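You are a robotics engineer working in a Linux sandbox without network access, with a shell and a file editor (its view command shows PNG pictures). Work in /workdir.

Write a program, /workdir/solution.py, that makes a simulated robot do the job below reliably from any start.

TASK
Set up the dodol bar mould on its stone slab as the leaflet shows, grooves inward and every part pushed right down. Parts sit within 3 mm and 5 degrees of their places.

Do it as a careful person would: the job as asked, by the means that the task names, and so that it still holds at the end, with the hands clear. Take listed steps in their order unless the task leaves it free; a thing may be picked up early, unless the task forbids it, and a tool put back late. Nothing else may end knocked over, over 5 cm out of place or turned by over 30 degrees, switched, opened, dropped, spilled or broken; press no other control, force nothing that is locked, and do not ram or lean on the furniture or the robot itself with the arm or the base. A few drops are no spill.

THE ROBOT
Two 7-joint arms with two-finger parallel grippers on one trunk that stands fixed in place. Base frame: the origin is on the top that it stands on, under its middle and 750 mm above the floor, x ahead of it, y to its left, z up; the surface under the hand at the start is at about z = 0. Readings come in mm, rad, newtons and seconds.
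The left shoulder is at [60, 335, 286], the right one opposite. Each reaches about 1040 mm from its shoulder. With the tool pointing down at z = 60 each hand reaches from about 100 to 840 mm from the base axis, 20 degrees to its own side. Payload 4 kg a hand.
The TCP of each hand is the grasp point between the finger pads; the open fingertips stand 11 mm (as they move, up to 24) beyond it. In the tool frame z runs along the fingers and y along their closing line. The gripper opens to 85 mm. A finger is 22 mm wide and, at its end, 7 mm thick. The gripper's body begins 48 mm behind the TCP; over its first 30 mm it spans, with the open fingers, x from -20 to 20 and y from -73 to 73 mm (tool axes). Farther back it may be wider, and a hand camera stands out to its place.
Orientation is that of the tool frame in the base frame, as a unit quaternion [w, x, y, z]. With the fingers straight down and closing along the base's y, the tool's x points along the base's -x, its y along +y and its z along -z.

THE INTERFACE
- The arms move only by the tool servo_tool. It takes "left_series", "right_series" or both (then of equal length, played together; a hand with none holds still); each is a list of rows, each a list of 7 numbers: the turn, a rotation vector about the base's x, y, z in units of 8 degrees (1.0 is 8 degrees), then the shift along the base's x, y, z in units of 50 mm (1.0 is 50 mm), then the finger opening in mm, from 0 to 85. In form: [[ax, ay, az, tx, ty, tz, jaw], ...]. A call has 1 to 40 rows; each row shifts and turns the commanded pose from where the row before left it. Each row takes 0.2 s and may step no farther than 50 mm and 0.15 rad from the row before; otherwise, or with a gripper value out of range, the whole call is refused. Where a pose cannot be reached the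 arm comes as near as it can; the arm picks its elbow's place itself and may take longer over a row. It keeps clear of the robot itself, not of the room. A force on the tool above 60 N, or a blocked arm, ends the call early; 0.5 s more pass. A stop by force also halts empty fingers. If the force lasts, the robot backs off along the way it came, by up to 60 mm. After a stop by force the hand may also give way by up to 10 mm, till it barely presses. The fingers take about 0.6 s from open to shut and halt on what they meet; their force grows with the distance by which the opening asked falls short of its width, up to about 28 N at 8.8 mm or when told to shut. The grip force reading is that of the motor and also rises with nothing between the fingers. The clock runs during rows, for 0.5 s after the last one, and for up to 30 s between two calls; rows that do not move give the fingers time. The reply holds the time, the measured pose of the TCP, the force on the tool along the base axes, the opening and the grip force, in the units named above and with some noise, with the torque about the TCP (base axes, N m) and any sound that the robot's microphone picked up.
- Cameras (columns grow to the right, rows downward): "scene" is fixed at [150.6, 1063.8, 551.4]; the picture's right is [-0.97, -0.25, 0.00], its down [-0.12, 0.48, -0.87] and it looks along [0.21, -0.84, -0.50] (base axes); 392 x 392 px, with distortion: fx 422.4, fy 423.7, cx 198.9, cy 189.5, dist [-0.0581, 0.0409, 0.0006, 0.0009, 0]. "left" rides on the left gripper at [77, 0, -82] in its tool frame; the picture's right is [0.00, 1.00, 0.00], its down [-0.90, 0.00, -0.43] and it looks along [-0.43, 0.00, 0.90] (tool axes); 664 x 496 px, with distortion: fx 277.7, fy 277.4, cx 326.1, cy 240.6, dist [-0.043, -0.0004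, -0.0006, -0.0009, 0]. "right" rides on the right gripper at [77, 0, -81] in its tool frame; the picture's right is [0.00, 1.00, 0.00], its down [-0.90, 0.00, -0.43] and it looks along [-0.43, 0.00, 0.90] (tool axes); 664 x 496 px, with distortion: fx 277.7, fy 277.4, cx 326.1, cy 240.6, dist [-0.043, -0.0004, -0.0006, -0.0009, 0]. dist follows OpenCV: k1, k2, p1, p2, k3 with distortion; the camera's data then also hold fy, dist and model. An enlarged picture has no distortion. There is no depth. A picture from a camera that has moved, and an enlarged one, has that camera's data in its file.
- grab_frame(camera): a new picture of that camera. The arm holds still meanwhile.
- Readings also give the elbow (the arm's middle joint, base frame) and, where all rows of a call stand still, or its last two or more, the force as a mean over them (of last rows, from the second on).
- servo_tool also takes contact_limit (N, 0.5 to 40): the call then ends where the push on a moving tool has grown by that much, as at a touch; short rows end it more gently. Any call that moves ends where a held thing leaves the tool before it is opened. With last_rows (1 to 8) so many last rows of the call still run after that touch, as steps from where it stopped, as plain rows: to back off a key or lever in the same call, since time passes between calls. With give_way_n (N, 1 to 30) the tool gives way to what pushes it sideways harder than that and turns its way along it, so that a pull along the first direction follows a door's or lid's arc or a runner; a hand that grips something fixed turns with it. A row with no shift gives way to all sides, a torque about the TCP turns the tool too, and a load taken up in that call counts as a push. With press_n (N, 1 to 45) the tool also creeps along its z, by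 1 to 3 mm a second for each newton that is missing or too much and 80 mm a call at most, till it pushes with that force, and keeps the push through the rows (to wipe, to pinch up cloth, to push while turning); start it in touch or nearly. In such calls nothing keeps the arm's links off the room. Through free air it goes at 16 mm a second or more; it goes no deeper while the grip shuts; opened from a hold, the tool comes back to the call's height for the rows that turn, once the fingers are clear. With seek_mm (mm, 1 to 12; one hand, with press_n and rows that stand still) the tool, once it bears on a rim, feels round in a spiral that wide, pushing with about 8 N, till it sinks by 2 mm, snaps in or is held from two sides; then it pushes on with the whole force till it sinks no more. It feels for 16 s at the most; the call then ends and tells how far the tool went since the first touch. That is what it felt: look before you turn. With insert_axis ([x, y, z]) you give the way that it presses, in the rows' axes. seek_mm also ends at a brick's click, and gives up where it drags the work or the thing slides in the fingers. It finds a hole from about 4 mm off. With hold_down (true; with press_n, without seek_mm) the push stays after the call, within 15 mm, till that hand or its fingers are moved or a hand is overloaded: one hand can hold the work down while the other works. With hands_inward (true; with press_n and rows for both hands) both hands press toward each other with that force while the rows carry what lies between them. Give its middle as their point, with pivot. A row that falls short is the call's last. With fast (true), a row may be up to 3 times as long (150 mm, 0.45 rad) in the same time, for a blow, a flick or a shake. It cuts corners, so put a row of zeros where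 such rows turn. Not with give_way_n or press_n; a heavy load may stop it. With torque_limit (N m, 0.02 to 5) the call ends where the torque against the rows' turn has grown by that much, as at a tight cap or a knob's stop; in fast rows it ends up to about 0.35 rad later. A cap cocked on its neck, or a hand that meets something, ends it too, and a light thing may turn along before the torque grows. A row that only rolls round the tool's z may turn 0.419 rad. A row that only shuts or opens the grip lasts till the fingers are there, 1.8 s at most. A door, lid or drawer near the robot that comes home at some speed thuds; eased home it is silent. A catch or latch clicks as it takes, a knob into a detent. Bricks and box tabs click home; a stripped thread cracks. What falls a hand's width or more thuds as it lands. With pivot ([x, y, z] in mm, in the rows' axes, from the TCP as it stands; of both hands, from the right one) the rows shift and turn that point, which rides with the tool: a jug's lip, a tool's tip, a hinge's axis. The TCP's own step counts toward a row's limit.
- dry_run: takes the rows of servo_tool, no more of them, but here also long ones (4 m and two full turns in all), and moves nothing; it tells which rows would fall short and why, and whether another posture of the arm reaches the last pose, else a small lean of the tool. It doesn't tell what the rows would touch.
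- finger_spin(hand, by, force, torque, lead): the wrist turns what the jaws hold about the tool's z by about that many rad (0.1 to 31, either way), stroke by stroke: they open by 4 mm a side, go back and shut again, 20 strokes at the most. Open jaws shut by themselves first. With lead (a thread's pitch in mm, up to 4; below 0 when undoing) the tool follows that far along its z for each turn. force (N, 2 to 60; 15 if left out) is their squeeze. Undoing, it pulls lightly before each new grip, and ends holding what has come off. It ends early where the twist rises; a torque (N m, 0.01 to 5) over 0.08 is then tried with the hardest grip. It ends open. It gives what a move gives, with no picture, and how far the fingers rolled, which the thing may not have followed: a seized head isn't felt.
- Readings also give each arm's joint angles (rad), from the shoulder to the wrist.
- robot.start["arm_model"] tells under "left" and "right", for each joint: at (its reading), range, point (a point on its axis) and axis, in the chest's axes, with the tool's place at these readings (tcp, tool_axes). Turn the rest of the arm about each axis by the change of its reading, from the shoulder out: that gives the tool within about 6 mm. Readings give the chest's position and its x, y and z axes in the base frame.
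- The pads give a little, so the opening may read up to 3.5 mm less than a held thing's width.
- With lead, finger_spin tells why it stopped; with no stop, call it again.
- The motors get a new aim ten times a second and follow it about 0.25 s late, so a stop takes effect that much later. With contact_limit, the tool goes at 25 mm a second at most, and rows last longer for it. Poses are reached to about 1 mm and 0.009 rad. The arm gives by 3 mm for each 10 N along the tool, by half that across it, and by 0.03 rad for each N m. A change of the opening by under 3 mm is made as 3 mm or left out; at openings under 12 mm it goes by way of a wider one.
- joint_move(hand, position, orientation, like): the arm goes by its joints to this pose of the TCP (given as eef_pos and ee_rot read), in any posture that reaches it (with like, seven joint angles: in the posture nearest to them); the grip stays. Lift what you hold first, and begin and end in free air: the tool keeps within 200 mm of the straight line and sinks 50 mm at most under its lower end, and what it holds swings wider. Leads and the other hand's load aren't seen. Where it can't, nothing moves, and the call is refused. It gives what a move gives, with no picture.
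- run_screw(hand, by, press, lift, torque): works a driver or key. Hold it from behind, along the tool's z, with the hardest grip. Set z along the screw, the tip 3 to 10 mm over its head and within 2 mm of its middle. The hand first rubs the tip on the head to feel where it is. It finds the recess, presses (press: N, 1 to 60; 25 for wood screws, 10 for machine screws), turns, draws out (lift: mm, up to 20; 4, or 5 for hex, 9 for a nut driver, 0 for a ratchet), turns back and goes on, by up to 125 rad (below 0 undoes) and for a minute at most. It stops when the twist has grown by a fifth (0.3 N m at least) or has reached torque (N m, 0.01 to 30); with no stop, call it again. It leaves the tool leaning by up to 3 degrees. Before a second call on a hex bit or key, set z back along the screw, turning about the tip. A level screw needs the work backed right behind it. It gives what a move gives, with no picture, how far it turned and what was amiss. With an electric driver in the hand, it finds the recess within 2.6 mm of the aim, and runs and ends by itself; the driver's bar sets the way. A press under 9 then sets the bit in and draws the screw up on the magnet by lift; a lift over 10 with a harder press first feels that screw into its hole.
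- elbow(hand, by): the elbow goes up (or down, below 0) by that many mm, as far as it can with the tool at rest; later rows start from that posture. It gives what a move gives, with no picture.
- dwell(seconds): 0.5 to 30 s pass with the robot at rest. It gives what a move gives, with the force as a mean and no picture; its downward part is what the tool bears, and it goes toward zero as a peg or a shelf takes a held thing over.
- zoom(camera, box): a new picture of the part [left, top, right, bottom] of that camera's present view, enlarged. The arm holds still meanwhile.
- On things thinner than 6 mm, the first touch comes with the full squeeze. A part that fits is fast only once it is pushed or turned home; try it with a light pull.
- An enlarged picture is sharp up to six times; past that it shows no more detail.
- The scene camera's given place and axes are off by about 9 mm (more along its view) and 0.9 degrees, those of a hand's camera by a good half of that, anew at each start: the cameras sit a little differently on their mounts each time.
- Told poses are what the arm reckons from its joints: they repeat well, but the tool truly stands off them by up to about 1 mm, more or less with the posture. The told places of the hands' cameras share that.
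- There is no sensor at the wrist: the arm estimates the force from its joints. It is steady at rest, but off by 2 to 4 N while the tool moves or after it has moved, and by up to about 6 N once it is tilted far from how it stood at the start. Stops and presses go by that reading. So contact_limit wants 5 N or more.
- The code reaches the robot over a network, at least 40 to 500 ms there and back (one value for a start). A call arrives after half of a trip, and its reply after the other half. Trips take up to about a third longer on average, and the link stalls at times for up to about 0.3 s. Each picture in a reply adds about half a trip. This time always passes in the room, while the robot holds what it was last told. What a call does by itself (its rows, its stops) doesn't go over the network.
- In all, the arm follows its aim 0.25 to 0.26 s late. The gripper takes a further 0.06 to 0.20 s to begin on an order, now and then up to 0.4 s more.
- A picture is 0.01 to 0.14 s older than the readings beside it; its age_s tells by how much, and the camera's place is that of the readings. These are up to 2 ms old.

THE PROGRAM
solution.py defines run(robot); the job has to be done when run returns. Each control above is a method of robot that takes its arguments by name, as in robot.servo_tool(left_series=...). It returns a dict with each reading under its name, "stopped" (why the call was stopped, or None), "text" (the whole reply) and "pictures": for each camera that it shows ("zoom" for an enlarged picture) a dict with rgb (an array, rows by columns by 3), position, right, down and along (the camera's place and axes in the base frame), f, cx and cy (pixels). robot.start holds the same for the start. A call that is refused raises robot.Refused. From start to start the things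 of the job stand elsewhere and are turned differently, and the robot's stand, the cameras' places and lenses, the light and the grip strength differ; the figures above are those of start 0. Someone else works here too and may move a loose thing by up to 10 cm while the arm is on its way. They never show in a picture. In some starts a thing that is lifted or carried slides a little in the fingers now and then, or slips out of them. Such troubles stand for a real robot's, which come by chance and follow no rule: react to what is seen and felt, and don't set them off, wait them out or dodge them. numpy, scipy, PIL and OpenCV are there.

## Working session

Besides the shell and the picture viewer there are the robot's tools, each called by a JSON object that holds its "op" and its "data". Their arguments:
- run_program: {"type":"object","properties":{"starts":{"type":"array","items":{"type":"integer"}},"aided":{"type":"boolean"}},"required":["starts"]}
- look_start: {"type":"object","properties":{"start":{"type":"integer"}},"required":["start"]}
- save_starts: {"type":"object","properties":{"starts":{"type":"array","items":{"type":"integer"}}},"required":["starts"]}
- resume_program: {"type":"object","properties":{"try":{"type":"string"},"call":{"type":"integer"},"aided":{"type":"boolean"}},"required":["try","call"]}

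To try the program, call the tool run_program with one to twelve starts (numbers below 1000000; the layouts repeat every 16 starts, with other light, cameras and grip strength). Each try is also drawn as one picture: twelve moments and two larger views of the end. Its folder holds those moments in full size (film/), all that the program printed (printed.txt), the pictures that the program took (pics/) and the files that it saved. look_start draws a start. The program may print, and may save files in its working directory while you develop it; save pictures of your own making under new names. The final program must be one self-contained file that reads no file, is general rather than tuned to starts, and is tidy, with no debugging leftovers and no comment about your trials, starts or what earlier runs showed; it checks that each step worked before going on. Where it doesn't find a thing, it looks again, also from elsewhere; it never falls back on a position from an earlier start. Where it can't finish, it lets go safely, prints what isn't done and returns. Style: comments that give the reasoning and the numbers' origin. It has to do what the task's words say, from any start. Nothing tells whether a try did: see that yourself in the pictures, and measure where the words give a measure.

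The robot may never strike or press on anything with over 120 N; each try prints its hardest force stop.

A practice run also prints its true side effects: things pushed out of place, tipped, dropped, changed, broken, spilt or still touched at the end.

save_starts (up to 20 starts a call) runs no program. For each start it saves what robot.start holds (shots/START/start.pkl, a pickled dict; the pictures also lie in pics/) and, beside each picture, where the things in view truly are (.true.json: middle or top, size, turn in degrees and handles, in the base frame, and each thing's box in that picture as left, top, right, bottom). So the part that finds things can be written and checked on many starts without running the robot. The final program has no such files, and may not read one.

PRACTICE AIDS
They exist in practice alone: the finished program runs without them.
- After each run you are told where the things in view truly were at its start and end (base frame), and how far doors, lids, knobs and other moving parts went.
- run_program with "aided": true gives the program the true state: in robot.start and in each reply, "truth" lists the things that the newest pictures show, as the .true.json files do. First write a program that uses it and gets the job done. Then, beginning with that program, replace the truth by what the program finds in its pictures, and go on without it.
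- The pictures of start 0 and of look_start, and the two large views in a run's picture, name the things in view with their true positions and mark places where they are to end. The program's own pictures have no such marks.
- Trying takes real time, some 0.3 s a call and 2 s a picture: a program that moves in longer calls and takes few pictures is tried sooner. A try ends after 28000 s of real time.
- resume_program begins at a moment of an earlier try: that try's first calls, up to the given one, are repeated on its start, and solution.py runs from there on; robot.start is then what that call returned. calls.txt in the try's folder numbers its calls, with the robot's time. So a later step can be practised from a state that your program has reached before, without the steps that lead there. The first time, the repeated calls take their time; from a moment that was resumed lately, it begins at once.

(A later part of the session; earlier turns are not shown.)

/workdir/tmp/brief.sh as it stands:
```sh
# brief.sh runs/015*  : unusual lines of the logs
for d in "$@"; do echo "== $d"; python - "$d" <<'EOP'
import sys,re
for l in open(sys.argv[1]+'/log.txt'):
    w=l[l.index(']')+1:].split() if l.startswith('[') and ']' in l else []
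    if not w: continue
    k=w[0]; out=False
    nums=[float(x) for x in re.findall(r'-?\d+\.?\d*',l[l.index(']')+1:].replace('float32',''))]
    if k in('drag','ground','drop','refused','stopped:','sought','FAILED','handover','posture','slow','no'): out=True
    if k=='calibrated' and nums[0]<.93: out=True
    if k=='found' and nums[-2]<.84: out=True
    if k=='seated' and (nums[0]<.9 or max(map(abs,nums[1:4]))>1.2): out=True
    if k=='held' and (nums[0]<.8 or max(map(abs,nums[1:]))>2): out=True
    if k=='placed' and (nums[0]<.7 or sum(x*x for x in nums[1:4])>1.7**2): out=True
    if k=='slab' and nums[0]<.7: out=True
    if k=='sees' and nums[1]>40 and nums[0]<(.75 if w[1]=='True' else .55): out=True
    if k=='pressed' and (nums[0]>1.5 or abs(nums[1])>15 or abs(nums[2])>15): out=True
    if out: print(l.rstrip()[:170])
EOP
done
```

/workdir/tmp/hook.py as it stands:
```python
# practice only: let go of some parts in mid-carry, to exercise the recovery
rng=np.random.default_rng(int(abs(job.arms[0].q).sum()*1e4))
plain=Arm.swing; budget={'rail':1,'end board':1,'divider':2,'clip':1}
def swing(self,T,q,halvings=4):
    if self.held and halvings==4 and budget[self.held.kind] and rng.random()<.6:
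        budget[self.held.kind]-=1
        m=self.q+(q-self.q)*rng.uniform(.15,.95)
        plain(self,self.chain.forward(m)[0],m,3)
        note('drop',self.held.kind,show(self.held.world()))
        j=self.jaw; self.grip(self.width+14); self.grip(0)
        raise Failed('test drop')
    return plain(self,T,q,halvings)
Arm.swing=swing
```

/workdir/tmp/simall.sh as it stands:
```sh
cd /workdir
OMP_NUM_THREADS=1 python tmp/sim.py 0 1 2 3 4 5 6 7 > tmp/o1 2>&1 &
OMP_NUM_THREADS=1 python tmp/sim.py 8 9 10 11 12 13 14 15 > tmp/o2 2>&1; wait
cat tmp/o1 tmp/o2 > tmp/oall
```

```bash
cd /workdir && cat src/90_job.py
```

```text
# ---------------------------------------------------------------------------
# The job: fetch a part, put it in, see that it sits, and so on to the last.
# ---------------------------------------------------------------------------
class Job(Planner):
    TOUCH = 8.0        # N; the force reading is off by up to 4 N in motion
    CARRY = 115.0      # a carried part's underside clears the finished mould, which is 90 mm high
    PATIENCE = 10      # mishaps in a row, with no part gained, after which the job is given up

    # Taking a part ---------------------------------------------------------
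    def pick(self, plan):
        arm, part, grasp = plan.arm, plan.part, plan.grasp
        note("pick", part.kind, show(part.world()), arm.name, "cost", plan.cost, "grasp", show(grasp.tool), plan.opening)  # dev
        T = levelled(part.world()) @ grasp.tool
        self.withdraw(self.other(arm), self.needed(arm, T))
        arm.grip(plan.opening)
        self.travel(arm, T @ shift(z=-self.STAND_OFF))
        views = []
        for back in (40, 0):  # look before each leg, since someone may have moved things meanwhile
            views.append(self.photo(arm))
            self.check_loose(views, part)
            T = levelled(part.world()) @ grasp.tool
            if arm.slide(T @ shift(z=-back), contact_limit=self.TOUCH) and apart(arm.tool(), T)[0] > 3:
                raise Failed(f"the hand met something on its way to the {part.kind}")
        if part.kind == "divider" and not grasp.placing:
            self.feel_for_ground(arm, grasp.width)
        self.take(arm, part, grasp)
        self.lift(arm)

    def feel_for_ground(self, arm, width):
        """A flat divider offers 4 mm of edge, too little to go by sight. The tips must just graze the ground when shut."""
        growth = fingertip(width) - fingertip(arm.jaw)
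        arm.slide(arm.tool() @ shift(z=growth + 4), contact_limit=self.TOUCH, pace=1.5)
        note("   ground", growth, arm.force, arm.tool()[:3, 3])  # dev
        if growth > 2:
            arm.slide(arm.tool() @ shift(z=1 - growth))

    def drag(self, part):
        """No grasp fits where the part lies, so the shut fingers press on it and draw it toward more room."""
        arm, T, way = self.plan_drag(part)
        note("drag", part.kind, show(part.world()), arm.name, show(T), way)  # dev
        self.withdraw(self.other(arm), self.needed(arm, T) + self.needed(arm, shift(*way) @ T))
        arm.grip(0)
        self.travel(arm, raised(T, self.STAND_OFF))
        if arm.slide(raised(T, -10), contact_limit=self.TOUCH):
            arm.slide(raised(arm.tool(), -2))  # the arm's give makes this about 6 N
            arm.slide(shift(*way) @ arm.tool(), contact_limit=2 * self.TOUCH)
        self.lift(arm)

    def check_loose(self, views, part):
        """Refine a part's pose, and make sure that it and its neighbours are still where they were."""
        part.local = levelled(part.local)
        upright = np.abs(part.local[2, :3]) > 0.7  # pictures from above tell its height worse than the survey did
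        doubt = np.r_[np.where(upright, 0.15, 2), np.where(upright, 1.5, (1, 0.5, 0.5))]
        best_fit(views, part, {part: doubt}, (3, 1.5, 1), self.but(part), tries=4, enough=0.8)
        draw(views[-1], self.loose(), self.things, "pick")  # dev
        for thing in self.loose():
            if thing is part or thing.solid().gap(part.solid(), 200) < 150:
                share, count = support(views[-1:], thing, self.things, 0.5 if thing is part else 1.5)
                note("   sees", thing is part, thing.kind, share, count, show(thing.world()) if thing is part else "")  # dev
                if share < (0.5 if thing is part else 0.3) and (count > 40 or thing is part):
                    raise Failed(f"a {thing.kind} isn't where it was")

    def take(self, arm, part, grasp):
        """Shut the fingers on a part. They square it, so it then sits in them as the grasp says."""
        arm.grip(0)
        arm.width = grasp.width
        note("   gripped", arm.opening, arm.force)  # dev
        if not arm.grips():
            raise Failed(f"the fingers shut to {arm.opening} mm on a {part.kind} of {grasp.width} mm")
        arm.held, part.parent, part.local = part, arm.hand, inverse(grasp.tool)

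    def lift(self, arm):
        """Raise the hand and its load straight up into free air."""
        rise = self.CARRY - arm.load().moved(arm.tool()).corners()[..., 2].min()
        if rise > 0:
            arm.slide(raised(arm.tool(), min(rise, 20)), raised(arm.tool(), rise), pace=20)
        self.check_hold(arm)

    def check_hold(self, arm):
        if arm.held and not arm.grips():
            part, arm.held = arm.held, None
            self.things.remove(part)
            raise Failed(f"the {part.kind} slipped out of the fingers")

    def let_go(self, arm, opening, back=70):
        """Open the fingers and draw them off along their length."""
        part, arm.held = arm.held, None
        part.hang_on(None)
        arm.grip(opening)
        arm.slide(arm.tool() @ shift(z=-back), pace=20)

    @staticmethod
    def play(arm, slide, twist):
        """The doubt of a held part's pose: it can slide on the pads and twist between them, but no more."""
        closing = np.abs(arm.held.local[1, :3]) > 0.7
        doubt = np.r_[np.where(closing, 0.4, slide), np.where(closing, twist, 0.4)]
        doubt[3] = 2 * twist if closing[2] else doubt[3]  # held by its narrow faces, it can also roll
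        return doubt

    def fit_held(self, arm, views):
        """Find how the part sits in the fingers, allowing that it has slid."""
        part, before = arm.held, arm.held.local
        for slide, twist, reaches, tries in ((2, 2, (3, 1.5, 1), 2), (10, 10, (10, 5, 2.5, 1), 16)):
            part.local = before
            free = {part: self.play(arm, slide, twist), **self.stations(v for v in views if v.arm is not arm)}
            share = best_fit(views, part, free, reaches, self.but(part), tries, enough=0.85)
            note("   held", share, six(inverse(before) @ part.local))  # dev
            if share > 0.75:
                break
        if share < 0.45:
            part.local = before
            raise Failed(f"the pictures don't show how the {part.kind} sits in the fingers")

    def hand_over(self, giver):
        """Pass the held part to the other hand, which takes it the way that it goes into the mould."""
        part, taker = giver.held, self.other(giver)
        plan = self.handover(giver, part, inverse(part.local), giver.width)
        if plan is None:
            raise Failed(f"the {part.kind} can't be passed to the other hand")
        grasp = plan.grasp
        note("handover", show(plan.giver_pose), show(grasp.tool))  # dev
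        self.travel(giver, plan.giver_pose)
        self.check_hold(giver)
        taker.grip(grasp.width + 20)
        self.travel(taker, part.world() @ grasp.tool @ shift(z=-90))
        for back in (40, 0):
            views = [self.photo(arm) for arm in self.arms]
            self.fit_held(giver, views)
            for view in views: draw(view, [part], self.things, "pass")  # dev
            T = part.world() @ grasp.tool
            if self.room(T, taker.jaw, hand_boxes(giver.opening).moved(giver.tool()), 40) < 2:
                raise Failed(f"the {part.kind} has slid too far to be passed on")
            if taker.slide(T @ shift(z=-back), contact_limit=self.TOUCH):
                raise Failed(f"the hand met something on its way to the {part.kind}")
        self.take(taker, part, grasp)
        giver.held = None
        giver.grip(giver.width + 16)
        giver.slide(giver.tool() @ shift(z=-90), pace=20)
        self.check_hold(taker)
        self.withdraw(giver)
        return taker

    def put_down(self, arm):
        """Lay the held part on a free stretch of the table."""
        part, obstacles = arm.held, self.obstacles()
        for P in itertools.islice(self.free_places(part), 60):
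            T = P @ inverse(part.local)
            hover = raised(T, self.CARRY)
            if (self.room(T, arm.width + 16, obstacles + self.columns(), 70) > 0
                    and self.reaches(arm, [T, hover, T @ shift(z=-70)], obstacles + self.other(arm).mast)):
                self.withdraw(self.other(arm), self.needed(arm, T))
                self.travel(arm, hover)
                arm.slide(raised(T, -3), contact_limit=self.TOUCH)
                return self.let_go(arm, arm.width + 16)
        raise Failed(f"there is no free place for the {part.kind}")

    # Putting it in ---------------------------------------------------------
    def set_in(self, arm):
        part = arm.held
        setting = self.setting(arm, part, part.local)
        part.local, slot, entry = part.local @ setting.symmetry, setting.slot, ENTRY[part.kind]
        note("set", part.kind, arm.name, show(self.seat(slot)), "tool", show(self.above(arm, slot, 0)))  # dev
        self.travel(arm, self.above(arm, slot, entry + self.HOVER))
        self.check_hold(arm)
        self.take_post(arm, slot)
        self.check_mould(arm, slot)
        for _ in range(3):
            self.line_up(arm, slot)
            if self.insert(arm, slot):
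                break
            arm.slide(raised(arm.tool(), entry + 10 - self.height(part, slot)), pace=20)
        else:
            raise Failed(f"the {part.kind} doesn't go in")
        self.let_go(arm, setting.opening)
        self.check_seated(arm, part, slot)
        self.withdraw(self.other(arm))

    def above(self, arm, slot, height):
        """The tool's pose that holds the part so high above its place."""
        return raised(self.seat(slot), height) @ inverse(arm.held.local)

    def height(self, part, slot):
        return part.world()[2, 3] - self.seat(slot)[2, 3]

    def take_post(self, arm, slot):
        """Bring the other hand's camera to where it sees the part go in."""
        watcher, part = self.other(arm), arm.held
        entry, hand = ENTRY[part.kind], hand_boxes(round(arm.width) + 16)
        path = [self.above(arm, slot, h) for h in (0, entry, entry + self.HOVER)]
        path.append(path[0] @ shift(z=-70))
        postures = [arm.q] + [self.posture(arm, T, self.obstacles()) for T in path]
        busy = Boxes.join([hand.moved(T) for T in path] + [arm.links(q).grown(8) for q in postures if q is not None])
        hiding = hand.moved(path[1]) + STAND + self.columns()
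        watcher.open_wide()
        for T in itertools.islice(self.posts(watcher, raised(self.seat(slot), entry), part.shape.half, hiding, busy), 25):
            stops = [] if max(apart(watcher.tool(), T)) < 5 else self.way(watcher, T)
            if stops is not None:
                note("   post", (T @ watcher.mount.local)[:3, 3] - self.seat(slot)[:3, 3])  # dev
                return self.follow(watcher, stops)
        return self.withdraw(watcher, busy)  # its berth gives a view as well, though a poorer one

    def watch(self, arm, part, slot):
        """A picture from each hand; the watcher's is enlarged on the part and its place."""
        focus = np.r_[part.solid().corners(), part.shape.solid.moved(raised(self.seat(slot), 10)).corners()]
        return [self.photo(arm), self.photo(self.other(arm), focus.reshape(-1, 3))]

    def check_mould(self, arm, slot):
        """From high above: is the mould where it was, and how does the part sit in the fingers?"""
        views = [self.photo(each) for each in self.arms]
        built = [self.slab, *self.placed()]
        fit(views, built, {self.slab: self.SLAB_DOUBT, **self.stations(views)},
            (3, 1.5, 1), self.things)
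        share = support(views, self.slab, self.things)[0]
        note("   slab", share, show(self.slab.local))  # dev
        if share < 0.45:
            raise Failed("the slab isn't where it was")
        self.fit_held(arm, views)
        for view in views: draw(view, [arm.held, *built], self.things, "high")  # dev

    def measure(self, arm, slot):
        """Fit the held part and the mould in the same pictures, so that the cameras' own errors drop out."""
        part, views = arm.held, self.watch(arm, arm.held, slot)
        self.fit_held(arm, views)
        free = {part: self.play(arm, 1, 1) * [1, 0.5, 1, 0.5, 1, 0.5], **self.stations(views),
                **{rail: (0.3, 0.3, 0.1, 0.1, 0.05, 0.1) for rail in self.placed("rail")}}
        fit(views, [part, self.slab, *self.placed()], free, (1.5, 1, 0.7), self.things)
        for view in views: draw(view, [part, self.slab, *self.placed()], self.things, "low")  # dev

    def line_up(self, arm, slot):
        """Hover just over the entry, and correct till both ends of the part stand over their places."""
        part, height = arm.held, ENTRY[arm.held.kind] + 4
        ends = np.array([-X, X]) * part.shape.half[0] - part.shape.half[2] * Z
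        for _ in range(3):
            stopped = arm.slide(self.above(arm, slot, height), contact_limit=self.TOUCH)
            self.check_hold(arm)
            if stopped:
                arm.slide(raised(arm.tool(), 6))
            self.measure(arm, slot)
            miss = carry(inverse(self.seat(slot)) @ part.world(), ends) - ends
            note("   miss", miss.ravel(), "aim-told", arm.aim[:3, 3] - arm.told[:3, 3], "fit", arm.tool()[:3, 3] - arm.told[:3, 3])  # dev
            if np.abs(miss[:, :2]).max() < LEEWAY[part.kind]:
                break

    def insert(self, arm, slot):
        """Lower the part into its place and push it right down. Returns whether it got there."""
        part, entry = arm.held, ENTRY[arm.held.kind]
        arm.slide(self.above(arm, slot, entry - 5), contact_limit=self.TOUCH, pace=3)
        note("   entered", self.height(part, slot) - entry, arm.force, six(inverse(self.seat(slot)) @ part.world()))  # dev
        if self.height(part, slot) > entry - 3:
            arm.stay(press_n=10, seek_mm=2.5, insert_axis=[0, 0, -1])
            note("   sought", self.height(part, slot) - entry, arm.force, six(inverse(self.seat(slot)) @ part.world()), arm.text[:300])  # dev
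            if self.height(part, slot) > entry - 3:
                return False
        arm.slide(raised(arm.tool(), -self.height(part, slot) - 3), contact_limit=15, pace=5)
        note("   down", self.height(part, slot), arm.force, six(inverse(self.seat(slot)) @ part.world()))  # dev
        arm.stay(4, press_n=20, insert_axis=[0, 0, -1])
        note("   pressed", self.height(part, slot), arm.force, six(inverse(self.seat(slot)) @ part.world()))  # dev
        self.check_hold(arm)
        return self.height(part, slot) < 2

    def check_seated(self, arm, part, slot):
        """With the fingers off it, see whether the part sits right down in its place."""
        views = self.watch(arm, part, slot)
        fit(views, [self.slab, *self.placed()], self.stations(views), (1.5, 1), self.things)
        part.local = self.seat(slot)
        share = best_fit(views, part, {part: (1, 1, 3, 1, 1, 0.5)}, (4, 2, 1), self.but(part), enough=0.85)
        note("   seated", share, six(inverse(self.slab.local @ slot) @ part.local))  # dev
        for view in views: draw(view, [part, self.slab, *self.placed()], self.things, "seated")  # dev
        if share < 0.5 or not self.admit(part):
            raise Failed(f"the {part.kind} doesn't sit in its place")

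    # The whole -------------------------------------------------------------
    def next_kind(self):
        return next((kind for kind in SLOTS if self.free_slots(kind)), None)

    def add_part(self, kind):
        plan = self.plan_fetch(kind)
        if plan is None:
            if not self.loose(kind):
                raise Failed(f"no loose {kind} is to be seen")
            self.drag(min(self.loose(kind), key=lambda part: apart(part.local, self.slab.local)[0] * DICE.uniform(1, 2)))
            raise Failed(f"no grasp fitted a {kind} where it lay")
        self.pick(plan)
        arm = plan.arm
        if not self.setting(arm, arm.held, arm.held.local):
            arm = self.hand_over(arm)
        self.set_in(arm)

    def clear_hands(self):
        """Get both hands empty and into free air, from wherever a step ended."""
        for arm in sorted(self.arms, key=lambda arm: arm.held is not None):
            if arm.held and not arm.grips():
                self.things.remove(arm.held)
                arm.held = None
            if arm.held:
                self.lift(arm)
                self.put_down(arm)
            elif arm.load().moved(arm.tool()).gap(self.obstacles() + self.other(arm).body()) < 25:
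                arm.grip(max(arm.jaw, arm.opening + 6, 13))
                arm.slide(arm.tool() @ shift(z=-60), pace=20)
            self.lift(arm)
            arm.open_wide()

    def inspect(self):
        """A last look from all round the finished mould; it leaves both hands well clear."""
        for arm in self.arms:
            self.lift(arm)
            arm.open_wide()
        self.check_built([view for arm in self.arms for view in self.look_at_slab(arm)])
        if self.next_kind():
            raise Failed(f"a {self.next_kind()} is no longer in its place")

    def work(self):
        """Build the mould. After any mishap the hands are cleared and everything is looked for anew."""
        most = 0
        while self.mishaps < self.PATIENCE:
            try:
                self.clear_hands()
                self.take_stock()
                while self.next_kind():
                    self.add_part(self.next_kind())
                    if len(self.placed()) > most:
                        most, self.mishaps = len(self.placed()), 0
                return self.inspect()
            except Failed as failure:
                note("FAILED", failure)  # dev
                print(f"Mishap: {failure}.")
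                self.mishaps += 1
        return self.give_up()

    def give_up(self):
        """Leave the hands empty and clear. A part that has no free place is lowered till it rests, and let go."""
        with contextlib.suppress(Failed):
            self.clear_hands()
        for arm in self.arms:
            with contextlib.suppress(Failed):
                if arm.held:
                    arm.slide(raised(arm.tool(), -arm.tool()[2, 3]), contact_limit=self.TOUCH)
                    self.let_go(arm, arm.width + 16)
                    self.lift(arm)
                self.withdraw(arm)


def run(robot):
    job = Job(robot)
    if os.path.exists("/workdir/tmp/hook.py"): exec(open("/workdir/tmp/hook.py").read(), {**globals(), "job": job})  # dev
    try:  # dev
        job.work()  # dev
    except Exception: traceback.print_exc(file=__import__("sys").stdout)  # dev
    #FINAL job.work()
    undone = [f"{len(job.free_slots(kind))} x {kind}" for kind in SLOTS if job.free_slots(kind)]
    print("Not in place: " + ", ".join(undone) if undone else "The mould is set up.")
```

```bash
cd /workdir && time bash tmp/simall.sh; grep -E "===|FAILED|swings|Traceback|Error|handover|drag" tmp/oall | head -80
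```

```text
===  0
[    8 p0] handover [323.0 113.3 189.3] y-0.0 p-0.5 r124.9 [0.0 0.0 -17.8] y0.0 p0.0 r0.0
[   12 p0] handover [326.9 -13.5 189.5] y-0.0 p-0.4 r-135.0 [24.0 0.0 20.0] y180.0 p-0.0 r180.0
54 swings
===  1
46 swings
===  2
46 swings
===  3
49 swings
===  4
43 swings
===  5
44 swings
===  6
47 swings
===  7
44 swings
===  8
45 swings
===  9
53 swings
===  10
[   58 p0] handover [368.5 19.1 188.0] y180.0 p-0.4 r-135.0 [-0.0 0.0 27.0] y180.0 p-0.0 r180.0
50 swings
===  11
49 swings
===  12
50 swings
===  13
50 swings
===  14
[  148 p0] handover [350.0 -29.0 296.7] y-90.0 p-67.5 r180.0 [-0.0 -0.0 -20.0] y180.0 p0.0 r0.0
50 swings
===  15
44 swings
real	2m44.957s
user	5m9.499s
sys	0m0.252s
```

{"op": "run_program", "data": {"starts": [23,25]}}

```text
start 23: the program ran to its end; ended at 1367 s after 508 calls; force stops 0; side effects: none; picture: runs/017_start23/film.png
truly, at the start (base frame, mm): stone mould slab middle [378.0, -105.0, 26.0], turned -92.0 degrees; grooved side rail middle [155.0, 140.0, 27.0], turned -119.0 degrees; grooved side rail middle [300.0, 229.0, 29.0], turned -88.0 degrees; end board middle [415.0, -530.0, 29.0], turned -95.0 degrees; end board middle [454.0, -377.0, 29.0], turned -103.0 degrees; mould divider middle [236.0, -449.0, 34.0], turned -89.0 degrees; mould divider middle [291.0, -448.0, 34.0], turned -89.0 degrees; mould divider middle [346.0, -447.0, 34.0], turned -89.0 degrees; tie clip middle [444.0, 170.0, 21.0], turned 20.0 degrees; tie clip middle [476.0, 254.0, 25.0], turned 160.0 degrees; bar mould parts board middle [346.0, -447.0, 10.0], turned -89.0 degrees; bar mould leaflet middle [639.0, -154.0, 133.0], turned -91.0 degrees; bar mould parts board middle [330.0, 230.0, 11.0],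 turned -88.0 degrees
truly, at the end (base frame, mm): 
Mishap: test drop.
Mishap: test drop.
Mishap: test drop.
Mishap: test drop.
The mould is set up.

start 25: the program ran to its end; ended at 1382 s after 580 calls; force stops 0; side effects: none; picture: runs/017_start25/film.png
truly, at the start (base frame, mm): stone mould slab middle [360.0, -20.0, 26.0], turned -180.0 degrees; grooved side rail middle [247.0, 351.0, 29.0], turned -103.0 degrees; grooved side rail middle [338.0, 327.0, 29.0], turned -108.0 degrees; end board middle [430.0, -400.0, 29.0], turned -124.0 degrees; end board middle [513.0, -261.0, 27.0], turned 180.0 degrees; mould divider middle [235.0, -312.0, 34.0], turned -90.0 degrees; mould divider middle [290.0, -312.0, 34.0], turned -90.0 degrees; mould divider middle [345.0, -312.0, 34.0], turned -90.0 degrees; tie clip middle [400.0, 293.0, 27.0], turned -98.0 degrees; tie clip middle [509.0, 372.0, 21.0], turned 13.0 degrees; bar mould parts board middle [345.0, 300.0, 11.0], turned -98.0 degrees; bar mould parts board middle [345.0, -312.0, 10.0], turned -90.0 degrees; bar mould leaflet middle [636.0, 14.0, 133.0], turned -90.0 degrees
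truly, at the end (base frame, mm): stone mould slab middle [360.0, -20.0, 26.0], turned -180.0 degrees; grooved side rail middle [360.0, -76.0, 48.0], turned -180.0 degrees; grooved side rail middle [360.0, 35.0, 48.0], turned -180.0 degrees; end board middle [278.0, -21.0, 48.0], turned 90.0 degrees; end board middle [442.0, -20.0, 48.0], turned 90.0 degrees; mould divider middle [360.0, -21.0, 53.0], turned -90.0 degrees; mould divider middle [399.0, -20.0, 53.0], turned -90.0 degrees; mould divider middle [321.0, -21.0, 53.0], turned 90.0 degrees; tie clip middle [255.0, -21.0, 74.0], turned 90.0 degrees; tie clip middle [466.0, -20.0, 74.0], turned 90.0 degrees; bar mould parts board middle [345.0, 300.0, 11.0], turned -98.0 degrees; bar mould parts board middle [345.0, -312.0, 10.0], turned -90.0 degrees
Mishap: test drop.
Mishap: test drop.
Mishap: test drop.
Mishap: test drop.
Mishap: test drop.
The mould is set up.
```

```bash
cd /workdir && bash tmp/brief.sh runs/017_start23 | head -120
```

```text
== runs/017_start23
[  156 p30] drop rail [169.0 95.7 135.0] y35.7 p-5.1 r7.6
[  157 p30] FAILED test drop
[  259 p56] drop end board [466.8 -294.3 134.3] y-37.5 p-0.1 r-0.4
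[  260 p56] FAILED test drop
[  359 p82] handover [328.3 -15.0 181.3] y10.7 p9.5 r-137.8 [-30.2 0.0 22.0] y180.0 p-15.0 r180.0
[  390 p88]    held 0.94 [ 1.1  -0.24  2.13 -0.01  0.22 -0.05]
[  414 p94] drop divider [375.3 -349.5 142.4] y121.7 p-0.3 r-0.4
[  415 p94] FAILED test drop
[  486 p112] drop divider [377.8 -400.4 140.9] y104.5 p-0.1 r0.2
[  487 p112] FAILED test drop
[  609 p146]    ground 3.83 [0.5 2.3 3.1] [ 399.6  -334.63   24.18]
[  612 p146] handover [338.7 -18.7 185.6] y10.7 p10.2 r-135.9 [-30.2 0.0 25.9] y180.0 p-15.0 r180.0
[  619 p148]    held 0.96 [-0.33  2.72 -0.03 -0.43 -0.13  0.42]
[  694 p168]    held 0.9 [ 0.49 -0.15  2.49 -0.   -1.4  -0.19]
```

View /workdir/runs/017_start23/film.png

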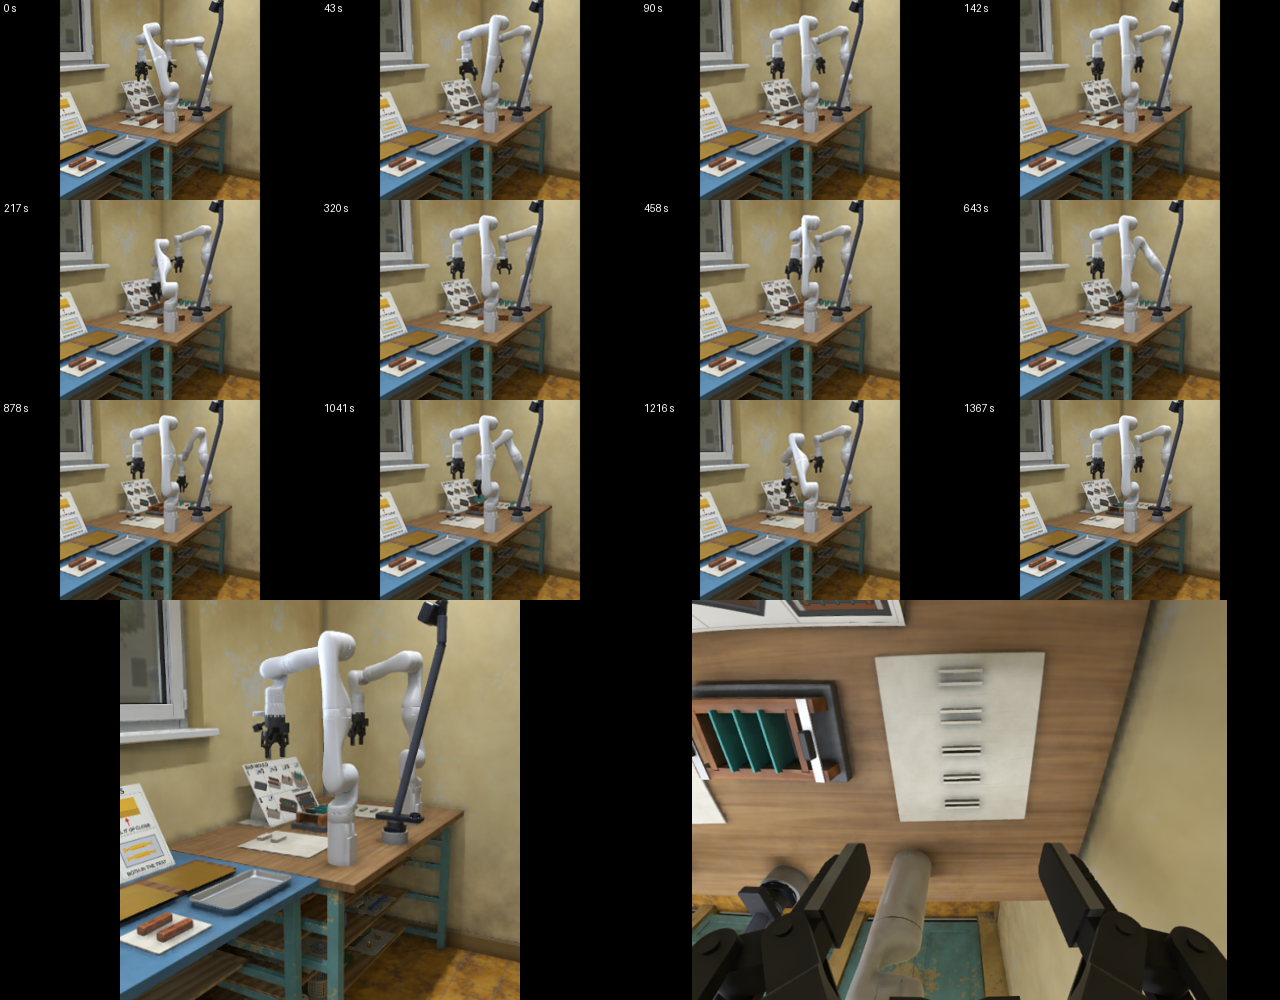

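```bash
cd /workdir && ls runs/017_start23 | grep -v '^v[0-9]' ; ls runs/017_start23/film; tail -5 runs/017_start23/calls.txt; tail -5 runs/017_start25/calls.txt; tail -22 runs/017_start23/log.txt; ls runs/017_start23/pics | tail -5
```

```text
calls.txt
d018_stock.pkl
d046_stock.pkl
d072_stock.pkl
d110_stock.pkl
d128_stock.pkl
film
film.png
log.txt
pics
printed.txt
solution.py
00_0s.png
01_43s.png
02_90s.png
03_142s.png
04_217s.png
05_320s.png
06_458s.png
07_643s.png
08_878s.png
09_1041s.png
10_1216s.png
11_1367s.png
504 1352.1 s joint_move
505 1352.4 s grab_frame
506 1358.2 s joint_move
507 1358.6 s grab_frame
508 1366.7 s joint_move
576 1368.6 s joint_move
577 1368.8 s grab_frame
578 1374.4 s joint_move
579 1374.5 s grab_frame
580 1382.2 s joint_move
[  677 p165]    sees True clip 0.95 87 [476.9 254.0 24.4] y-20.4 p-7.2 r-0.4
[  678 p166]    sees True clip 0.96 110 [476.8 253.9 24.4] y-20.3 p-6.9 r-1.8
[  680 p166]    gripped 12.1 [-0.7 -1.6  0.2]
[  681 p166] set clip left [382.7 -0.9 74.0] y178.1 p-0.0 r0.0 tool [382.7 -0.9 101.0] y178.1 p-0.0 r-180.0
[  690 p166]    post [  -0.   -229.36  172.6 ]
[  694 p168]    slab 0.89 [378.2 -106.1 27.0] y88.0 p-0.0 r-0.0
[  694 p168]    held 0.9 [ 0.49 -0.15  2.49 -0.   -1.4  -0.19]
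[  697 p170]    held 0.91 [ 0.46  0.11  0.36  0.32  0.11 -0.18]
[  698 p170]    miss [ 0.2   0.37 16.64  0.19 -0.46 16.37] aim-told [ 0.51 -0.25  0.39] fit [-0.16 -0.65 -1.17]
[  699 p170]    entered -5.2 [-1.6 -0.5 -0.7] [ 0.12 -0.21  6.8   0.15  0.16  0.03]
[  701 p170]    down 1.0 [-2.9  0.2  5.9] [ 0.02 -0.11  1.    0.15  0.16  0.03]
[  702 p170]    pressed 1.0 [-6.   3.5 20.1] [ 0.02 -0.11  1.    0.15  0.16  0.03]
[  706 p172]    seated 0.99 [-0.22  0.21  0.27  0.05  0.    0.49]
[  729 p178] placed rail 0.91 [ 0.14 -0.78  0.26 -0.28  0.01  0.04]
[  729 p178] placed rail 0.83 [ 0.37  0.09  0.02 -0.56  0.05 -0.03]
[  729 p178] placed end board 0.95 [ 0.2   0.11  0.11 -0.36 -0.03 -0.14]
[  729 p178] placed end board 0.97 [0.25 0.93 0.67 0.25 0.02 0.06]
[  729 p178] placed divider 0.98 [-0.28  0.28  0.71  0.3  -0.1   0.03]
[  729 p178] placed clip 0.99 [-0.43  1.14  0.76  0.85  0.16  0.12]
[  729 p178] placed clip 0.97 [-0.21  0.16  0.35 -0.44 -0.02  0.34]
[  729 p178] placed divider 0.97 [-0.25  0.83  0.85  0.25 -0.03  0.11]
[  729 p178] placed divider 0.98 [-0.43 -0.05  0.7  -0.   -0.06 -0.08]
558_right.png
560_right.json
560_right.png
563_right.json
563_right.png
```

```bash
cd /workdir && bash tmp/brief.sh runs/017_start25 | head -120; du -sh runs; df -h /workdir | tail -1
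```

```text
== runs/017_start25
[   89 p20] drop rail [412.3 86.9 126.9] y25.7 p-0.2 r-0.4
[   90 p20] FAILED test drop
[  266 p62] drop end board [359.2 -99.5 127.6] y80.6 p-0.2 r-0.0
[  267 p62] FAILED test drop
[  331 p80] handover [332.8 -17.7 185.3] y10.7 p10.2 r-135.9 [-30.2 0.0 22.0] y180.0 p-15.0 r180.0
[  340 p82]    held 0.97 [ 0.73 -2.28 -0.64 -6.07 -0.32  0.02]
[  378 p92] drop divider [397.6 -211.3 142.0] y-17.4 p0.2 r-0.7
[  379 p92] FAILED test drop
[  443 p110] drop divider [406.3 -177.0 139.8] y149.3 p-0.1 r0.2
[  444 p110] FAILED test drop
[  545 p134]    posture differs left [-0.24  0.01 -0.25 -0.01  0.01  0.   -0.01]
[  582 p146]    stopped: right servo_tool stopped in row 6 (right hand): the force on the tool changed by as much as was asked; the commanded pose now lies on the row's l
[  582 p146]    ground 3.83 [0.3 1.  2.5] [ 376.76 -180.4    24.52]
[  585 p146] handover [338.7 -18.3 185.2] y10.7 p10.2 r-135.9 [-30.2 0.0 25.9] y180.0 p-15.0 r180.0
[  592 p148]    held 1.0 [ 0.12  2.17 -0.14 -1.76  0.8   1.49]
[  631 p158] drop clip [441.6 226.5 133.9] y-48.0 p-0.1 r-0.6
[  632 p158] FAILED test drop
[  697 p174] found clip [435.8 253.5 27.8] y128.4 p12.5 r85.8 (np.float32(0.6835521), 394)
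[  741 p183]    sees True clip 0.53 99 [436.3 252.5 27.3] y127.9 p12.3 r85.0
[  743 p184]    sees True clip 0.66 113 [434.2 250.6 27.0] y130.3 p12.2 r85.3
[  745 p184] handover [368.5 17.1 185.8] y0.0 p-0.4 r135.0 [-0.0 0.0 27.0] y180.0 p-0.0 r180.0
[  758 p186]    held 0.57 [ 2.54  1.15  0.37 -0.25 -0.24 -1.07]
[  758 p186]    held 0.88 [ 0.9   2.09  0.58  6.89 -0.66 -7.63]
2.4G	runs
/dev/vda        252G  4.2G   77G   6% /
```

```bash
cd /workdir && mv tmp/hook.py tmp/hook_drop.py && ls -la --time-style=full-iso runs/017_start2*/log.txt && cat tmp/brief.sh
```

```text
-rw-r--r-- 1 agent agent 20335 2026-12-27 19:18:22.203964685 +0000 runs/017_start23/log.txt
-rw-r--r-- 1 agent agent 22779 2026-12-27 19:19:43.127961051 +0000 runs/017_start25/log.txt
# brief.sh runs/015*  : unusual lines of the logs
for d in "$@"; do echo "== $d"; python - "$d" <<'EOP'
import sys,re
for l in open(sys.argv[1]+'/log.txt'):
    w=l[l.index(']')+1:].split() if l.startswith('[') and ']' in l else []
    if not w: continue
    k=w[0]; out=False
    nums=[float(x) for x in re.findall(r'-?\d+\.?\d*',l[l.index(']')+1:].replace('float32',''))]
    if k in('drag','ground','drop','refused','stopped:','sought','FAILED','handover','posture','slow','no'): out=True
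    if k=='calibrated' and nums[0]<.93: out=True
    if k=='found' and nums[-2]<.84: out=True
    if k=='seated' and (nums[0]<.9 or max(map(abs,nums[1:4]))>1.2): out=True
    if k=='held' and (nums[0]<.8 or max(map(abs,nums[1:]))>2): out=True
    if k=='placed' and (nums[0]<.7 or sum(x*x for x in nums[1:4])>1.7**2): out=True
    if k=='slab' and nums[0]<.7: out=True
    if k=='sees' and nums[1]>40 and nums[0]<(.75 if w[1]=='True' else .55): out=True
    if k=='pressed' and (nums[0]>1.5 or abs(nums[1])>15 or abs(nums[2])>15): out=True
    if out: print(l.rstrip()[:170])
EOP
done
```

{"op": "run_program", "data": {"starts": [32,35,41,42,43,44,45,46]}}

```text
start 32: the program ran to its end; ended at 845 s after 318 calls; force stops 0; side effects: none; picture: runs/018_start32/film.png
truly, at the start (base frame, mm): stone mould slab middle [402.0, 192.0, 26.0], turned -94.0 degrees; grooved side rail middle [162.0, 503.0, 27.0], turned 127.0 degrees; grooved side rail middle [529.0, 462.0, 17.0], turned 88.0 degrees; end board middle [404.0, -130.0, 29.0], turned -99.0 degrees; end board middle [532.0, -165.0, 6.0], turned 98.0 degrees; mould divider middle [236.0, -105.0, 34.0], turned -99.0 degrees; mould divider middle [290.0, -113.0, 34.0], turned -99.0 degrees; mould divider middle [345.0, -121.0, 34.0], turned -99.0 degrees; tie clip middle [294.0, 541.0, 25.0], turned 105.0 degrees; tie clip middle [384.0, 464.0, 27.0], turned -66.0 degrees; bar mould leaflet middle [637.0, 269.0, 133.0], turned -92.0 degrees; bar mould parts board middle [345.0, 487.0, 11.0], turned -90.0 degrees; bar mould parts board middle [345.0, -121.0, 10.0], turned -99.0 degrees
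truly, at the end (base frame, mm): stone mould slab middle [402.0, 192.0, 26.0], turned -94.0 degrees; grooved side rail middle [457.0, 188.0, 48.0], turned -94.0 degrees; grooved side rail middle [347.0, 196.0, 48.0], turned -94.0 degrees; end board middle [409.0, 274.0, 48.0], turned 176.0 degrees; end board middle [396.0, 110.0, 48.0], turned -4.0 degrees; mould divider middle [402.0, 192.0, 53.0], turned 176.0 degrees; mould divider middle [400.0, 153.0, 53.0], turned 176.0 degrees; mould divider middle [405.0, 231.0, 53.0], turned 176.0 degrees; tie clip middle [411.0, 296.0, 74.0], turned -4.0 degrees; tie clip middle [394.0, 87.0, 74.0], turned -4.0 degrees; bar mould parts board middle [345.0, 487.0, 11.0], turned -90.0 degrees; bar mould parts board middle [345.0, -121.0, 10.0], turned -99.0 degrees; bar mould leaflet middle [637.0, 269.0, 133.0], turned -92.0 degrees
The mould is set up.

start 35: the program ran to its end; ended at 691 s after 283 calls; force stops 0; side effects: none; picture: runs/018_start35/film.png
truly, at the start (base frame, mm): stone mould slab middle [377.0, -219.0, 26.0], turned 5.0 degrees; grooved side rail middle [133.0, 131.0, 26.0], turned 118.0 degrees; grooved side rail middle [312.0, 114.0, 29.0], turned -99.0 degrees; end board middle [315.0, -448.0, 29.0], turned 174.0 degrees; end board middle [482.0, -556.0, 29.0], turned -90.0 degrees; mould divider middle [252.0, -555.0, 34.0], turned -90.0 degrees; mould divider middle [307.0, -555.0, 34.0], turned -90.0 degrees; mould divider middle [362.0, -556.0, 34.0], turned -90.0 degrees; tie clip middle [412.0, 169.0, 25.0], turned -1.0 degrees; tie clip middle [468.0, 11.0, 25.0], turned -110.0 degrees; bar mould leaflet middle [630.0, -213.0, 133.0], turned -90.0 degrees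; bar mould parts board middle [342.0, 109.0, 11.0], turned -99.0 degrees; bar mould parts board middle [362.0, -556.0, 10.0], turned -90.0 degrees
truly, at the end (base frame, mm): stone mould slab middle [377.0, -219.0, 26.0], turned 5.0 degrees; grooved side rail middle [372.0, -165.0, 48.0], turned 5.0 degrees; grooved side rail middle [383.0, -275.0, 48.0], turned -175.0 degrees; end board middle [459.0, -212.0, 48.0], turned 96.0 degrees; end board middle [296.0, -228.0, 48.0], turned 96.0 degrees; mould divider middle [339.0, -224.0, 53.0], turned 95.0 degrees; mould divider middle [377.0, -220.0, 53.0], turned 96.0 degrees; mould divider middle [416.0, -216.0, 53.0], turned 95.0 degrees; tie clip middle [482.0, -210.0, 74.0], turned -85.0 degrees; tie clip middle [273.0, -231.0, 74.0], turned 96.0 degrees; bar mould parts board middle [362.0, -556.0, 10.0], turned -90.0 degrees; bar mould parts board middle [342.0, 109.0, 11.0], turned -99.0 degrees
The mould is set up.

start 41: the program ran to its end; ended at 689 s after 294 calls; force stops 0; side effects: none; picture: runs/018_start41/film.png
truly, at the start (base frame, mm): stone mould slab middle [360.0, -20.0, 26.0], turned -180.0 degrees; grooved side rail middle [247.0, 351.0, 29.0], turned -103.0 degrees; grooved side rail middle [338.0, 326.0, 29.0], turned -108.0 degrees; end board middle [430.0, -400.0, 29.0], turned -124.0 degrees; end board middle [513.0, -261.0, 27.0], turned 180.0 degrees; mould divider middle [235.0, -312.0, 34.0], turned -90.0 degrees; mould divider middle [290.0, -312.0, 34.0], turned -90.0 degrees; mould divider middle [345.0, -312.0, 34.0], turned -90.0 degrees; tie clip middle [400.0, 293.0, 27.0], turned -98.0 degrees; tie clip middle [509.0, 371.0, 21.0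], turned 13.0 degrees; bar mould leaflet middle [636.0, 14.0, 133.0], turned -90.0 degrees; bar mould parts board middle [345.0, -312.0, 10.0], turned -90.0 degrees; bar mould parts board middle [345.0, 300.0, 11.0], turned -98.0 degrees
truly, at the end (base frame, mm): stone mould slab middle [360.0, -20.0, 26.0], turned -180.0 degrees; grooved side rail middle [360.0, 34.0, 48.0], turned 0.0 degrees; grooved side rail middle [360.0, -76.0, 48.0], turned 180.0 degrees; end board middle [278.0, -21.0, 48.0], turned -90.0 degrees; end board middle [442.0, -20.0, 48.0], turned -90.0 degrees; mould divider middle [321.0, -20.0, 53.0], turned -90.0 degrees; mould divider middle [360.0, -21.0, 53.0], turned -90.0 degrees; mould divider middle [399.0, -20.0, 53.0], turned -90.0 degrees; tie clip middle [255.0, -21.0, 74.0], turned 91.0 degrees; tie clip middle [465.0, -21.0, 74.0], turned 90.0 degrees; bar mould parts board middle [345.0, 300.0, 11.0], turned -98.0 degrees; bar mould parts board middle [345.0, -312.0, 10.0], turned -90.0 degrees
The mould is set up.

start 42: the program ran to its end; ended at 2470 s after 788 calls; force stops 0; side effects: none; picture: runs/018_start42/film.png
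truly, at the start (base frame, mm): stone mould slab middle [405.0, -109.0, 26.0], turned -82.0 degrees; grooved side rail middle [146.0, 213.0, 28.0], turned -19.0 degrees; grooved side rail middle [298.0, 211.0, 29.0], turned -99.0 degrees; end board middle [428.0, -462.0, 29.0], turned -101.0 degrees; end board middle [512.0, -363.0, 21.0], turned 89.0 degrees; mould divider middle [235.0, -412.0, 34.0], turned -90.0 degrees; mould divider middle [290.0, -412.0, 34.0], turned -90.0 degrees; mould divider middle [345.0, -412.0, 34.0], turned -90.0 degrees; tie clip middle [379.0, 119.0, 16.0], turned -137.0 degrees; tie clip middle [459.0, 281.0, 22.0], turned 95.0 degrees; bar mould leaflet middle [634.0, -43.0, 133.0], turned -92.0 degrees; bar mould parts board middle [345.0, -412.0, 10.0], turned -90.0 degrees; bar mould parts board middle [327.0, 206.0, 11.0], turned -99.0 degrees
truly, at the end (base frame, mm): stone mould slab middle [405.0, -109.0, 26.0], turned -82.0 degrees; grooved side rail middle [351.0, -116.0, 48.0], turned 98.0 degrees; grooved side rail middle [460.0, -100.0, 48.0], turned -82.0 degrees; end board middle [394.0, -27.0, 48.0], turned -172.0 degrees; end board middle [416.0, -189.0, 48.0], turned 8.0 degrees; mould divider middle [401.0, -276.0, 10.0], turned 6.0 degrees; mould divider middle [400.0, -70.0, 53.0], turned 8.0 degrees; mould divider middle [406.0, -107.0, 53.0], turned -172.0 degrees; tie clip middle [379.0, 119.0, 16.0], turned -137.0 degrees; tie clip middle [459.0, 281.0, 22.0], turned 95.0 degrees; bar mould parts board middle [345.0, -412.0, 10.0], turned -90.0 degrees; bar mould parts board middle [327.0, 206.0, 11.0], turned -99.0 degrees
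Mishap: the rail slipped out of the fingers.
Mishap: the right arm was stopped on its way: stopped (right hand): the held thing left the tool; the commanded pose is now the measured one.
Mishap: the right arm was stopped on its way: stopped (right hand): the held thing left the tool; the commanded pose is now the measured one.
Mishap: the right arm was stopped on its way: stopped (right hand): the held thing left the tool; the commanded pose is now the measured one.
Mishap: no grasp fitted a divider where it lay.
Mishap: no grasp fitted a divider where it lay.
Mishap: no grasp fitted a divider where it lay.
Mishap: no grasp fitted a divider where it lay.
Mishap: no grasp fitted a divider where it lay.
Mishap: no grasp fitted a divider where it lay.
Mishap: no grasp fitted a divider where it lay.
Mishap: no grasp fitted a divider where it lay.
Mishap: no grasp fitted a divider where it lay.
Mishap: no grasp fitted a divider where it lay.
Not in place: 1 x divider, 2 x clip

start 43: the program ran to its end; ended at 724 s after 294 calls; force stops 0; side effects: none; picture: runs/018_start43/film.png
truly, at the start (base frame, mm): stone mould slab middle [280.0, -13.0, 26.0], turned -22.0 degrees; grooved side rail middle [139.0, 236.0, 28.0], turned 171.0 degrees; grooved side rail middle [290.0, 289.0, 29.0], turned -83.0 degrees; end board middle [404.0, -430.0, 29.0], turned -80.0 degrees; end board middle [486.0, -399.0, 29.0], turned 28.0 degrees; mould divider middle [238.0, -348.0, 34.0], turned -85.0 degrees; mould divider middle [292.0, -343.0, 34.0], turned -85.0 degrees; mould divider middle [347.0, -339.0, 34.0], turned -85.0 degrees; tie clip middle [357.0, 299.0, 27.0], turned -83.0 degrees; tie clip middle [413.0, 314.0, 27.0], turned -84.0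 degrees; bar mould parts board middle [347.0, -339.0, 10.0], turned -85.0 degrees; bar mould parts board middle [303.0, 292.0, 11.0], turned -83.0 degrees; bar mould leaflet middle [636.0, -15.0, 133.0], turned -88.0 degrees
truly, at the end (base frame, mm): stone mould slab middle [280.0, -13.0, 26.0], turned -22.0 degrees; grooved side rail middle [259.0, -65.0, 48.0], turned 158.0 degrees; grooved side rail middle [301.0, 37.0, 48.0], turned -22.0 degrees; end board middle [204.0, 17.0, 48.0], turned 68.0 degrees; end board middle [356.0, -45.0, 48.0], turned 68.0 degrees; mould divider middle [244.0, 0.0, 53.0], turned 68.0 degrees; mould divider middle [280.0, -13.0, 53.0], turned 68.0 degrees; mould divider middle [316.0, -28.0, 53.0], turned 68.0 degrees; tie clip middle [378.0, -54.0, 74.0], turned 68.0 degrees; tie clip middle [183.0, 25.0, 74.0], turned 68.0 degrees; bar mould parts board middle [347.0, -339.0, 10.0], turned -85.0 degrees; bar mould parts board middle [303.0, 292.0, 11.0], turned -83.0 degrees
The mould is set up.

start 44: the program ran to its end; ended at 705 s after 289 calls; force stops 0; side effects: none; picture: runs/018_start44/film.png
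truly, at the start (base frame, mm): stone mould slab middle [292.0, -71.0, 26.0], turned 160.0 degrees; grooved side rail middle [149.0, 199.0, 29.0], turned -82.0 degrees; grooved side rail middle [251.0, 241.0, 29.0], turned -101.0 degrees; end board middle [298.0, -307.0, 29.0], turned -169.0 degrees; end board middle [404.0, -460.0, 29.0], turned -118.0 degrees; mould divider middle [191.0, -387.0, 34.0], turned -89.0 degrees; mould divider middle [246.0, -386.0, 34.0], turned -89.0 degrees; mould divider middle [301.0, -385.0, 34.0], turned -89.0 degrees; tie clip middle [341.0, 229.0, 27.0], turned -91.0 degrees; tie clip middle [449.0, 263.0, 21.0], turned 162.0 degrees; bar mould leaflet middle [588.0, -44.0, 133.0], turned -90.0 degrees; bar mould parts board middle [301.0, -385.0, 10.0], turned -89.0 degrees; bar mould parts board middle [286.0, 229.0, 11.0], turned -91.0 degrees
truly, at the end (base frame, mm): stone mould slab middle [292.0, -71.0, 26.0], turned 160.0 degrees; grooved side rail middle [311.0, -20.0, 48.0], turned -20.0 degrees; grooved side rail middle [273.0, -123.0, 48.0], turned 160.0 degrees; end board middle [215.0, -43.0, 48.0], turned 70.0 degrees; end board middle [369.0, -99.0, 48.0], turned -110.0 degrees; mould divider middle [255.0, -58.0, 53.0], turned 70.0 degrees; mould divider middle [292.0, -71.0, 53.0], turned 70.0 degrees; mould divider middle [328.0, -85.0, 53.0], turned 70.0 degrees; tie clip middle [194.0, -35.0, 74.0], turned -110.0 degrees; tie clip middle [391.0, -109.0, 74.0], turned -110.0 degrees; bar mould parts board middle [301.0, -385.0, 10.0], turned -89.0 degrees; bar mould parts board middle [286.0, 229.0, 11.0], turned -91.0 degrees; bar mould leaflet middle [588.0, -44.0, 133.0], turned -90.0 degrees
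The mould is set up.

start 45: the program ran to its end; ended at 596 s after 282 calls; force stops 0; side effects: none; picture: runs/018_start45/film.png
truly, at the start (base frame, mm): stone mould slab middle [368.0, -11.0, 26.0], turned -88.0 degrees; grooved side rail middle [107.0, 146.0, 21.0], turned 153.0 degrees; grooved side rail middle [303.0, 298.0, 29.0], turned -95.0 degrees; end board middle [472.0, -400.0, 29.0], turned 167.0 degrees; end board middle [467.0, -263.0, 29.0], turned -168.0 degrees; mould divider middle [242.0, -330.0, 34.0], turned -86.0 degrees; mould divider middle [297.0, -326.0, 34.0], turned -86.0 degrees; mould divider middle [352.0, -322.0, 34.0], turned -86.0 degrees; tie clip middle [382.0, 313.0, 27.0], turned -112.0 degrees; tie clip middle [466.0, 286.0, 27.0], turned -98.0 degrees; bar mould leaflet middle [632.0, -41.0, 133.0], turned -91.0 degrees; bar mould parts board middle [352.0, -322.0, 10.0], turned -86.0 degrees; bar mould parts board middle [333.0, 296.0, 11.0], turned -95.0 degrees
truly, at the end (base frame, mm): stone mould slab middle [368.0, -11.0, 26.0], turned -88.0 degrees; grooved side rail middle [314.0, -13.0, 48.0], turned 92.0 degrees; grooved side rail middle [424.0, -9.0, 48.0], turned -88.0 degrees; end board middle [366.0, 71.0, 48.0], turned -178.0 degrees; end board middle [371.0, -92.0, 48.0], turned 2.0 degrees; mould divider middle [370.0, -50.0, 53.0], turned 2.0 degrees; mould divider middle [369.0, -10.0, 53.0], turned 2.0 degrees; mould divider middle [368.0, 28.0, 53.0], turned 2.0 degrees; tie clip middle [372.0, -116.0, 74.0], turned -178.0 degrees; tie clip middle [365.0, 94.0, 74.0], turned -178.0 degrees; bar mould parts board middle [352.0, -322.0, 10.0], turned -86.0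 degrees; bar mould parts board middle [333.0, 296.0, 11.0], turned -95.0 degrees
The mould is set up.

start 46: the program ran to its end; ended at 676 s after 309 calls; force stops 0; side effects: none; picture: runs/018_start46/film.png
truly, at the start (base frame, mm): stone mould slab middle [304.0, -11.0, 26.0], turned 94.0 degrees; grooved side rail middle [244.0, 287.0, 29.0], turned -83.0 degrees; grooved side rail middle [328.0, 311.0, 29.0], turned 114.0 degrees; end board middle [329.0, -332.0, 29.0], turned -92.0 degrees; end board middle [472.0, -351.0, 29.0], turned -91.0 degrees; mould divider middle [242.0, -345.0, 34.0], turned -91.0 degrees; mould divider middle [297.0, -347.0, 34.0], turned -91.0 degrees; mould divider middle [352.0, -348.0, 34.0], turned -91.0 degrees; tie clip middle [403.0, 305.0, 27.0], turned -83.0 degrees; tie clip middle [467.0, 312.0, 27.0], turned -83.0 degrees; bar mould leaflet middle [637.0, -3.0, 133.0], turned -90.0 degrees; bar mould parts board middle [348.0, 299.0, 11.0], turned -83.0 degrees; bar mould parts board middle [352.0, -348.0, 10.0], turned -91.0 degrees
truly, at the end (base frame, mm): stone mould slab middle [304.0, -11.0, 26.0], turned 94.0 degrees; grooved side rail middle [250.0, -15.0, 48.0], turned 94.0 degrees; grooved side rail middle [359.0, -6.0, 48.0], turned -86.0 degrees; end board middle [310.0, -93.0, 48.0], turned -176.0 degrees; end board middle [298.0, 71.0, 48.0], turned -176.0 degrees; mould divider middle [308.0, -50.0, 53.0], turned 5.0 degrees; mould divider middle [305.0, -11.0, 53.0], turned 4.0 degrees; mould divider middle [302.0, 28.0, 53.0], turned -176.0 degrees; tie clip middle [312.0, -116.0, 74.0], turned 5.0 degrees; tie clip middle [298.0, 94.0, 74.0], turned 5.0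 degrees; bar mould parts board middle [348.0, 299.0, 11.0], turned -83.0 degrees; bar mould parts board middle [352.0, -348.0, 10.0], turned -91.0 degrees
The mould is set up.
```

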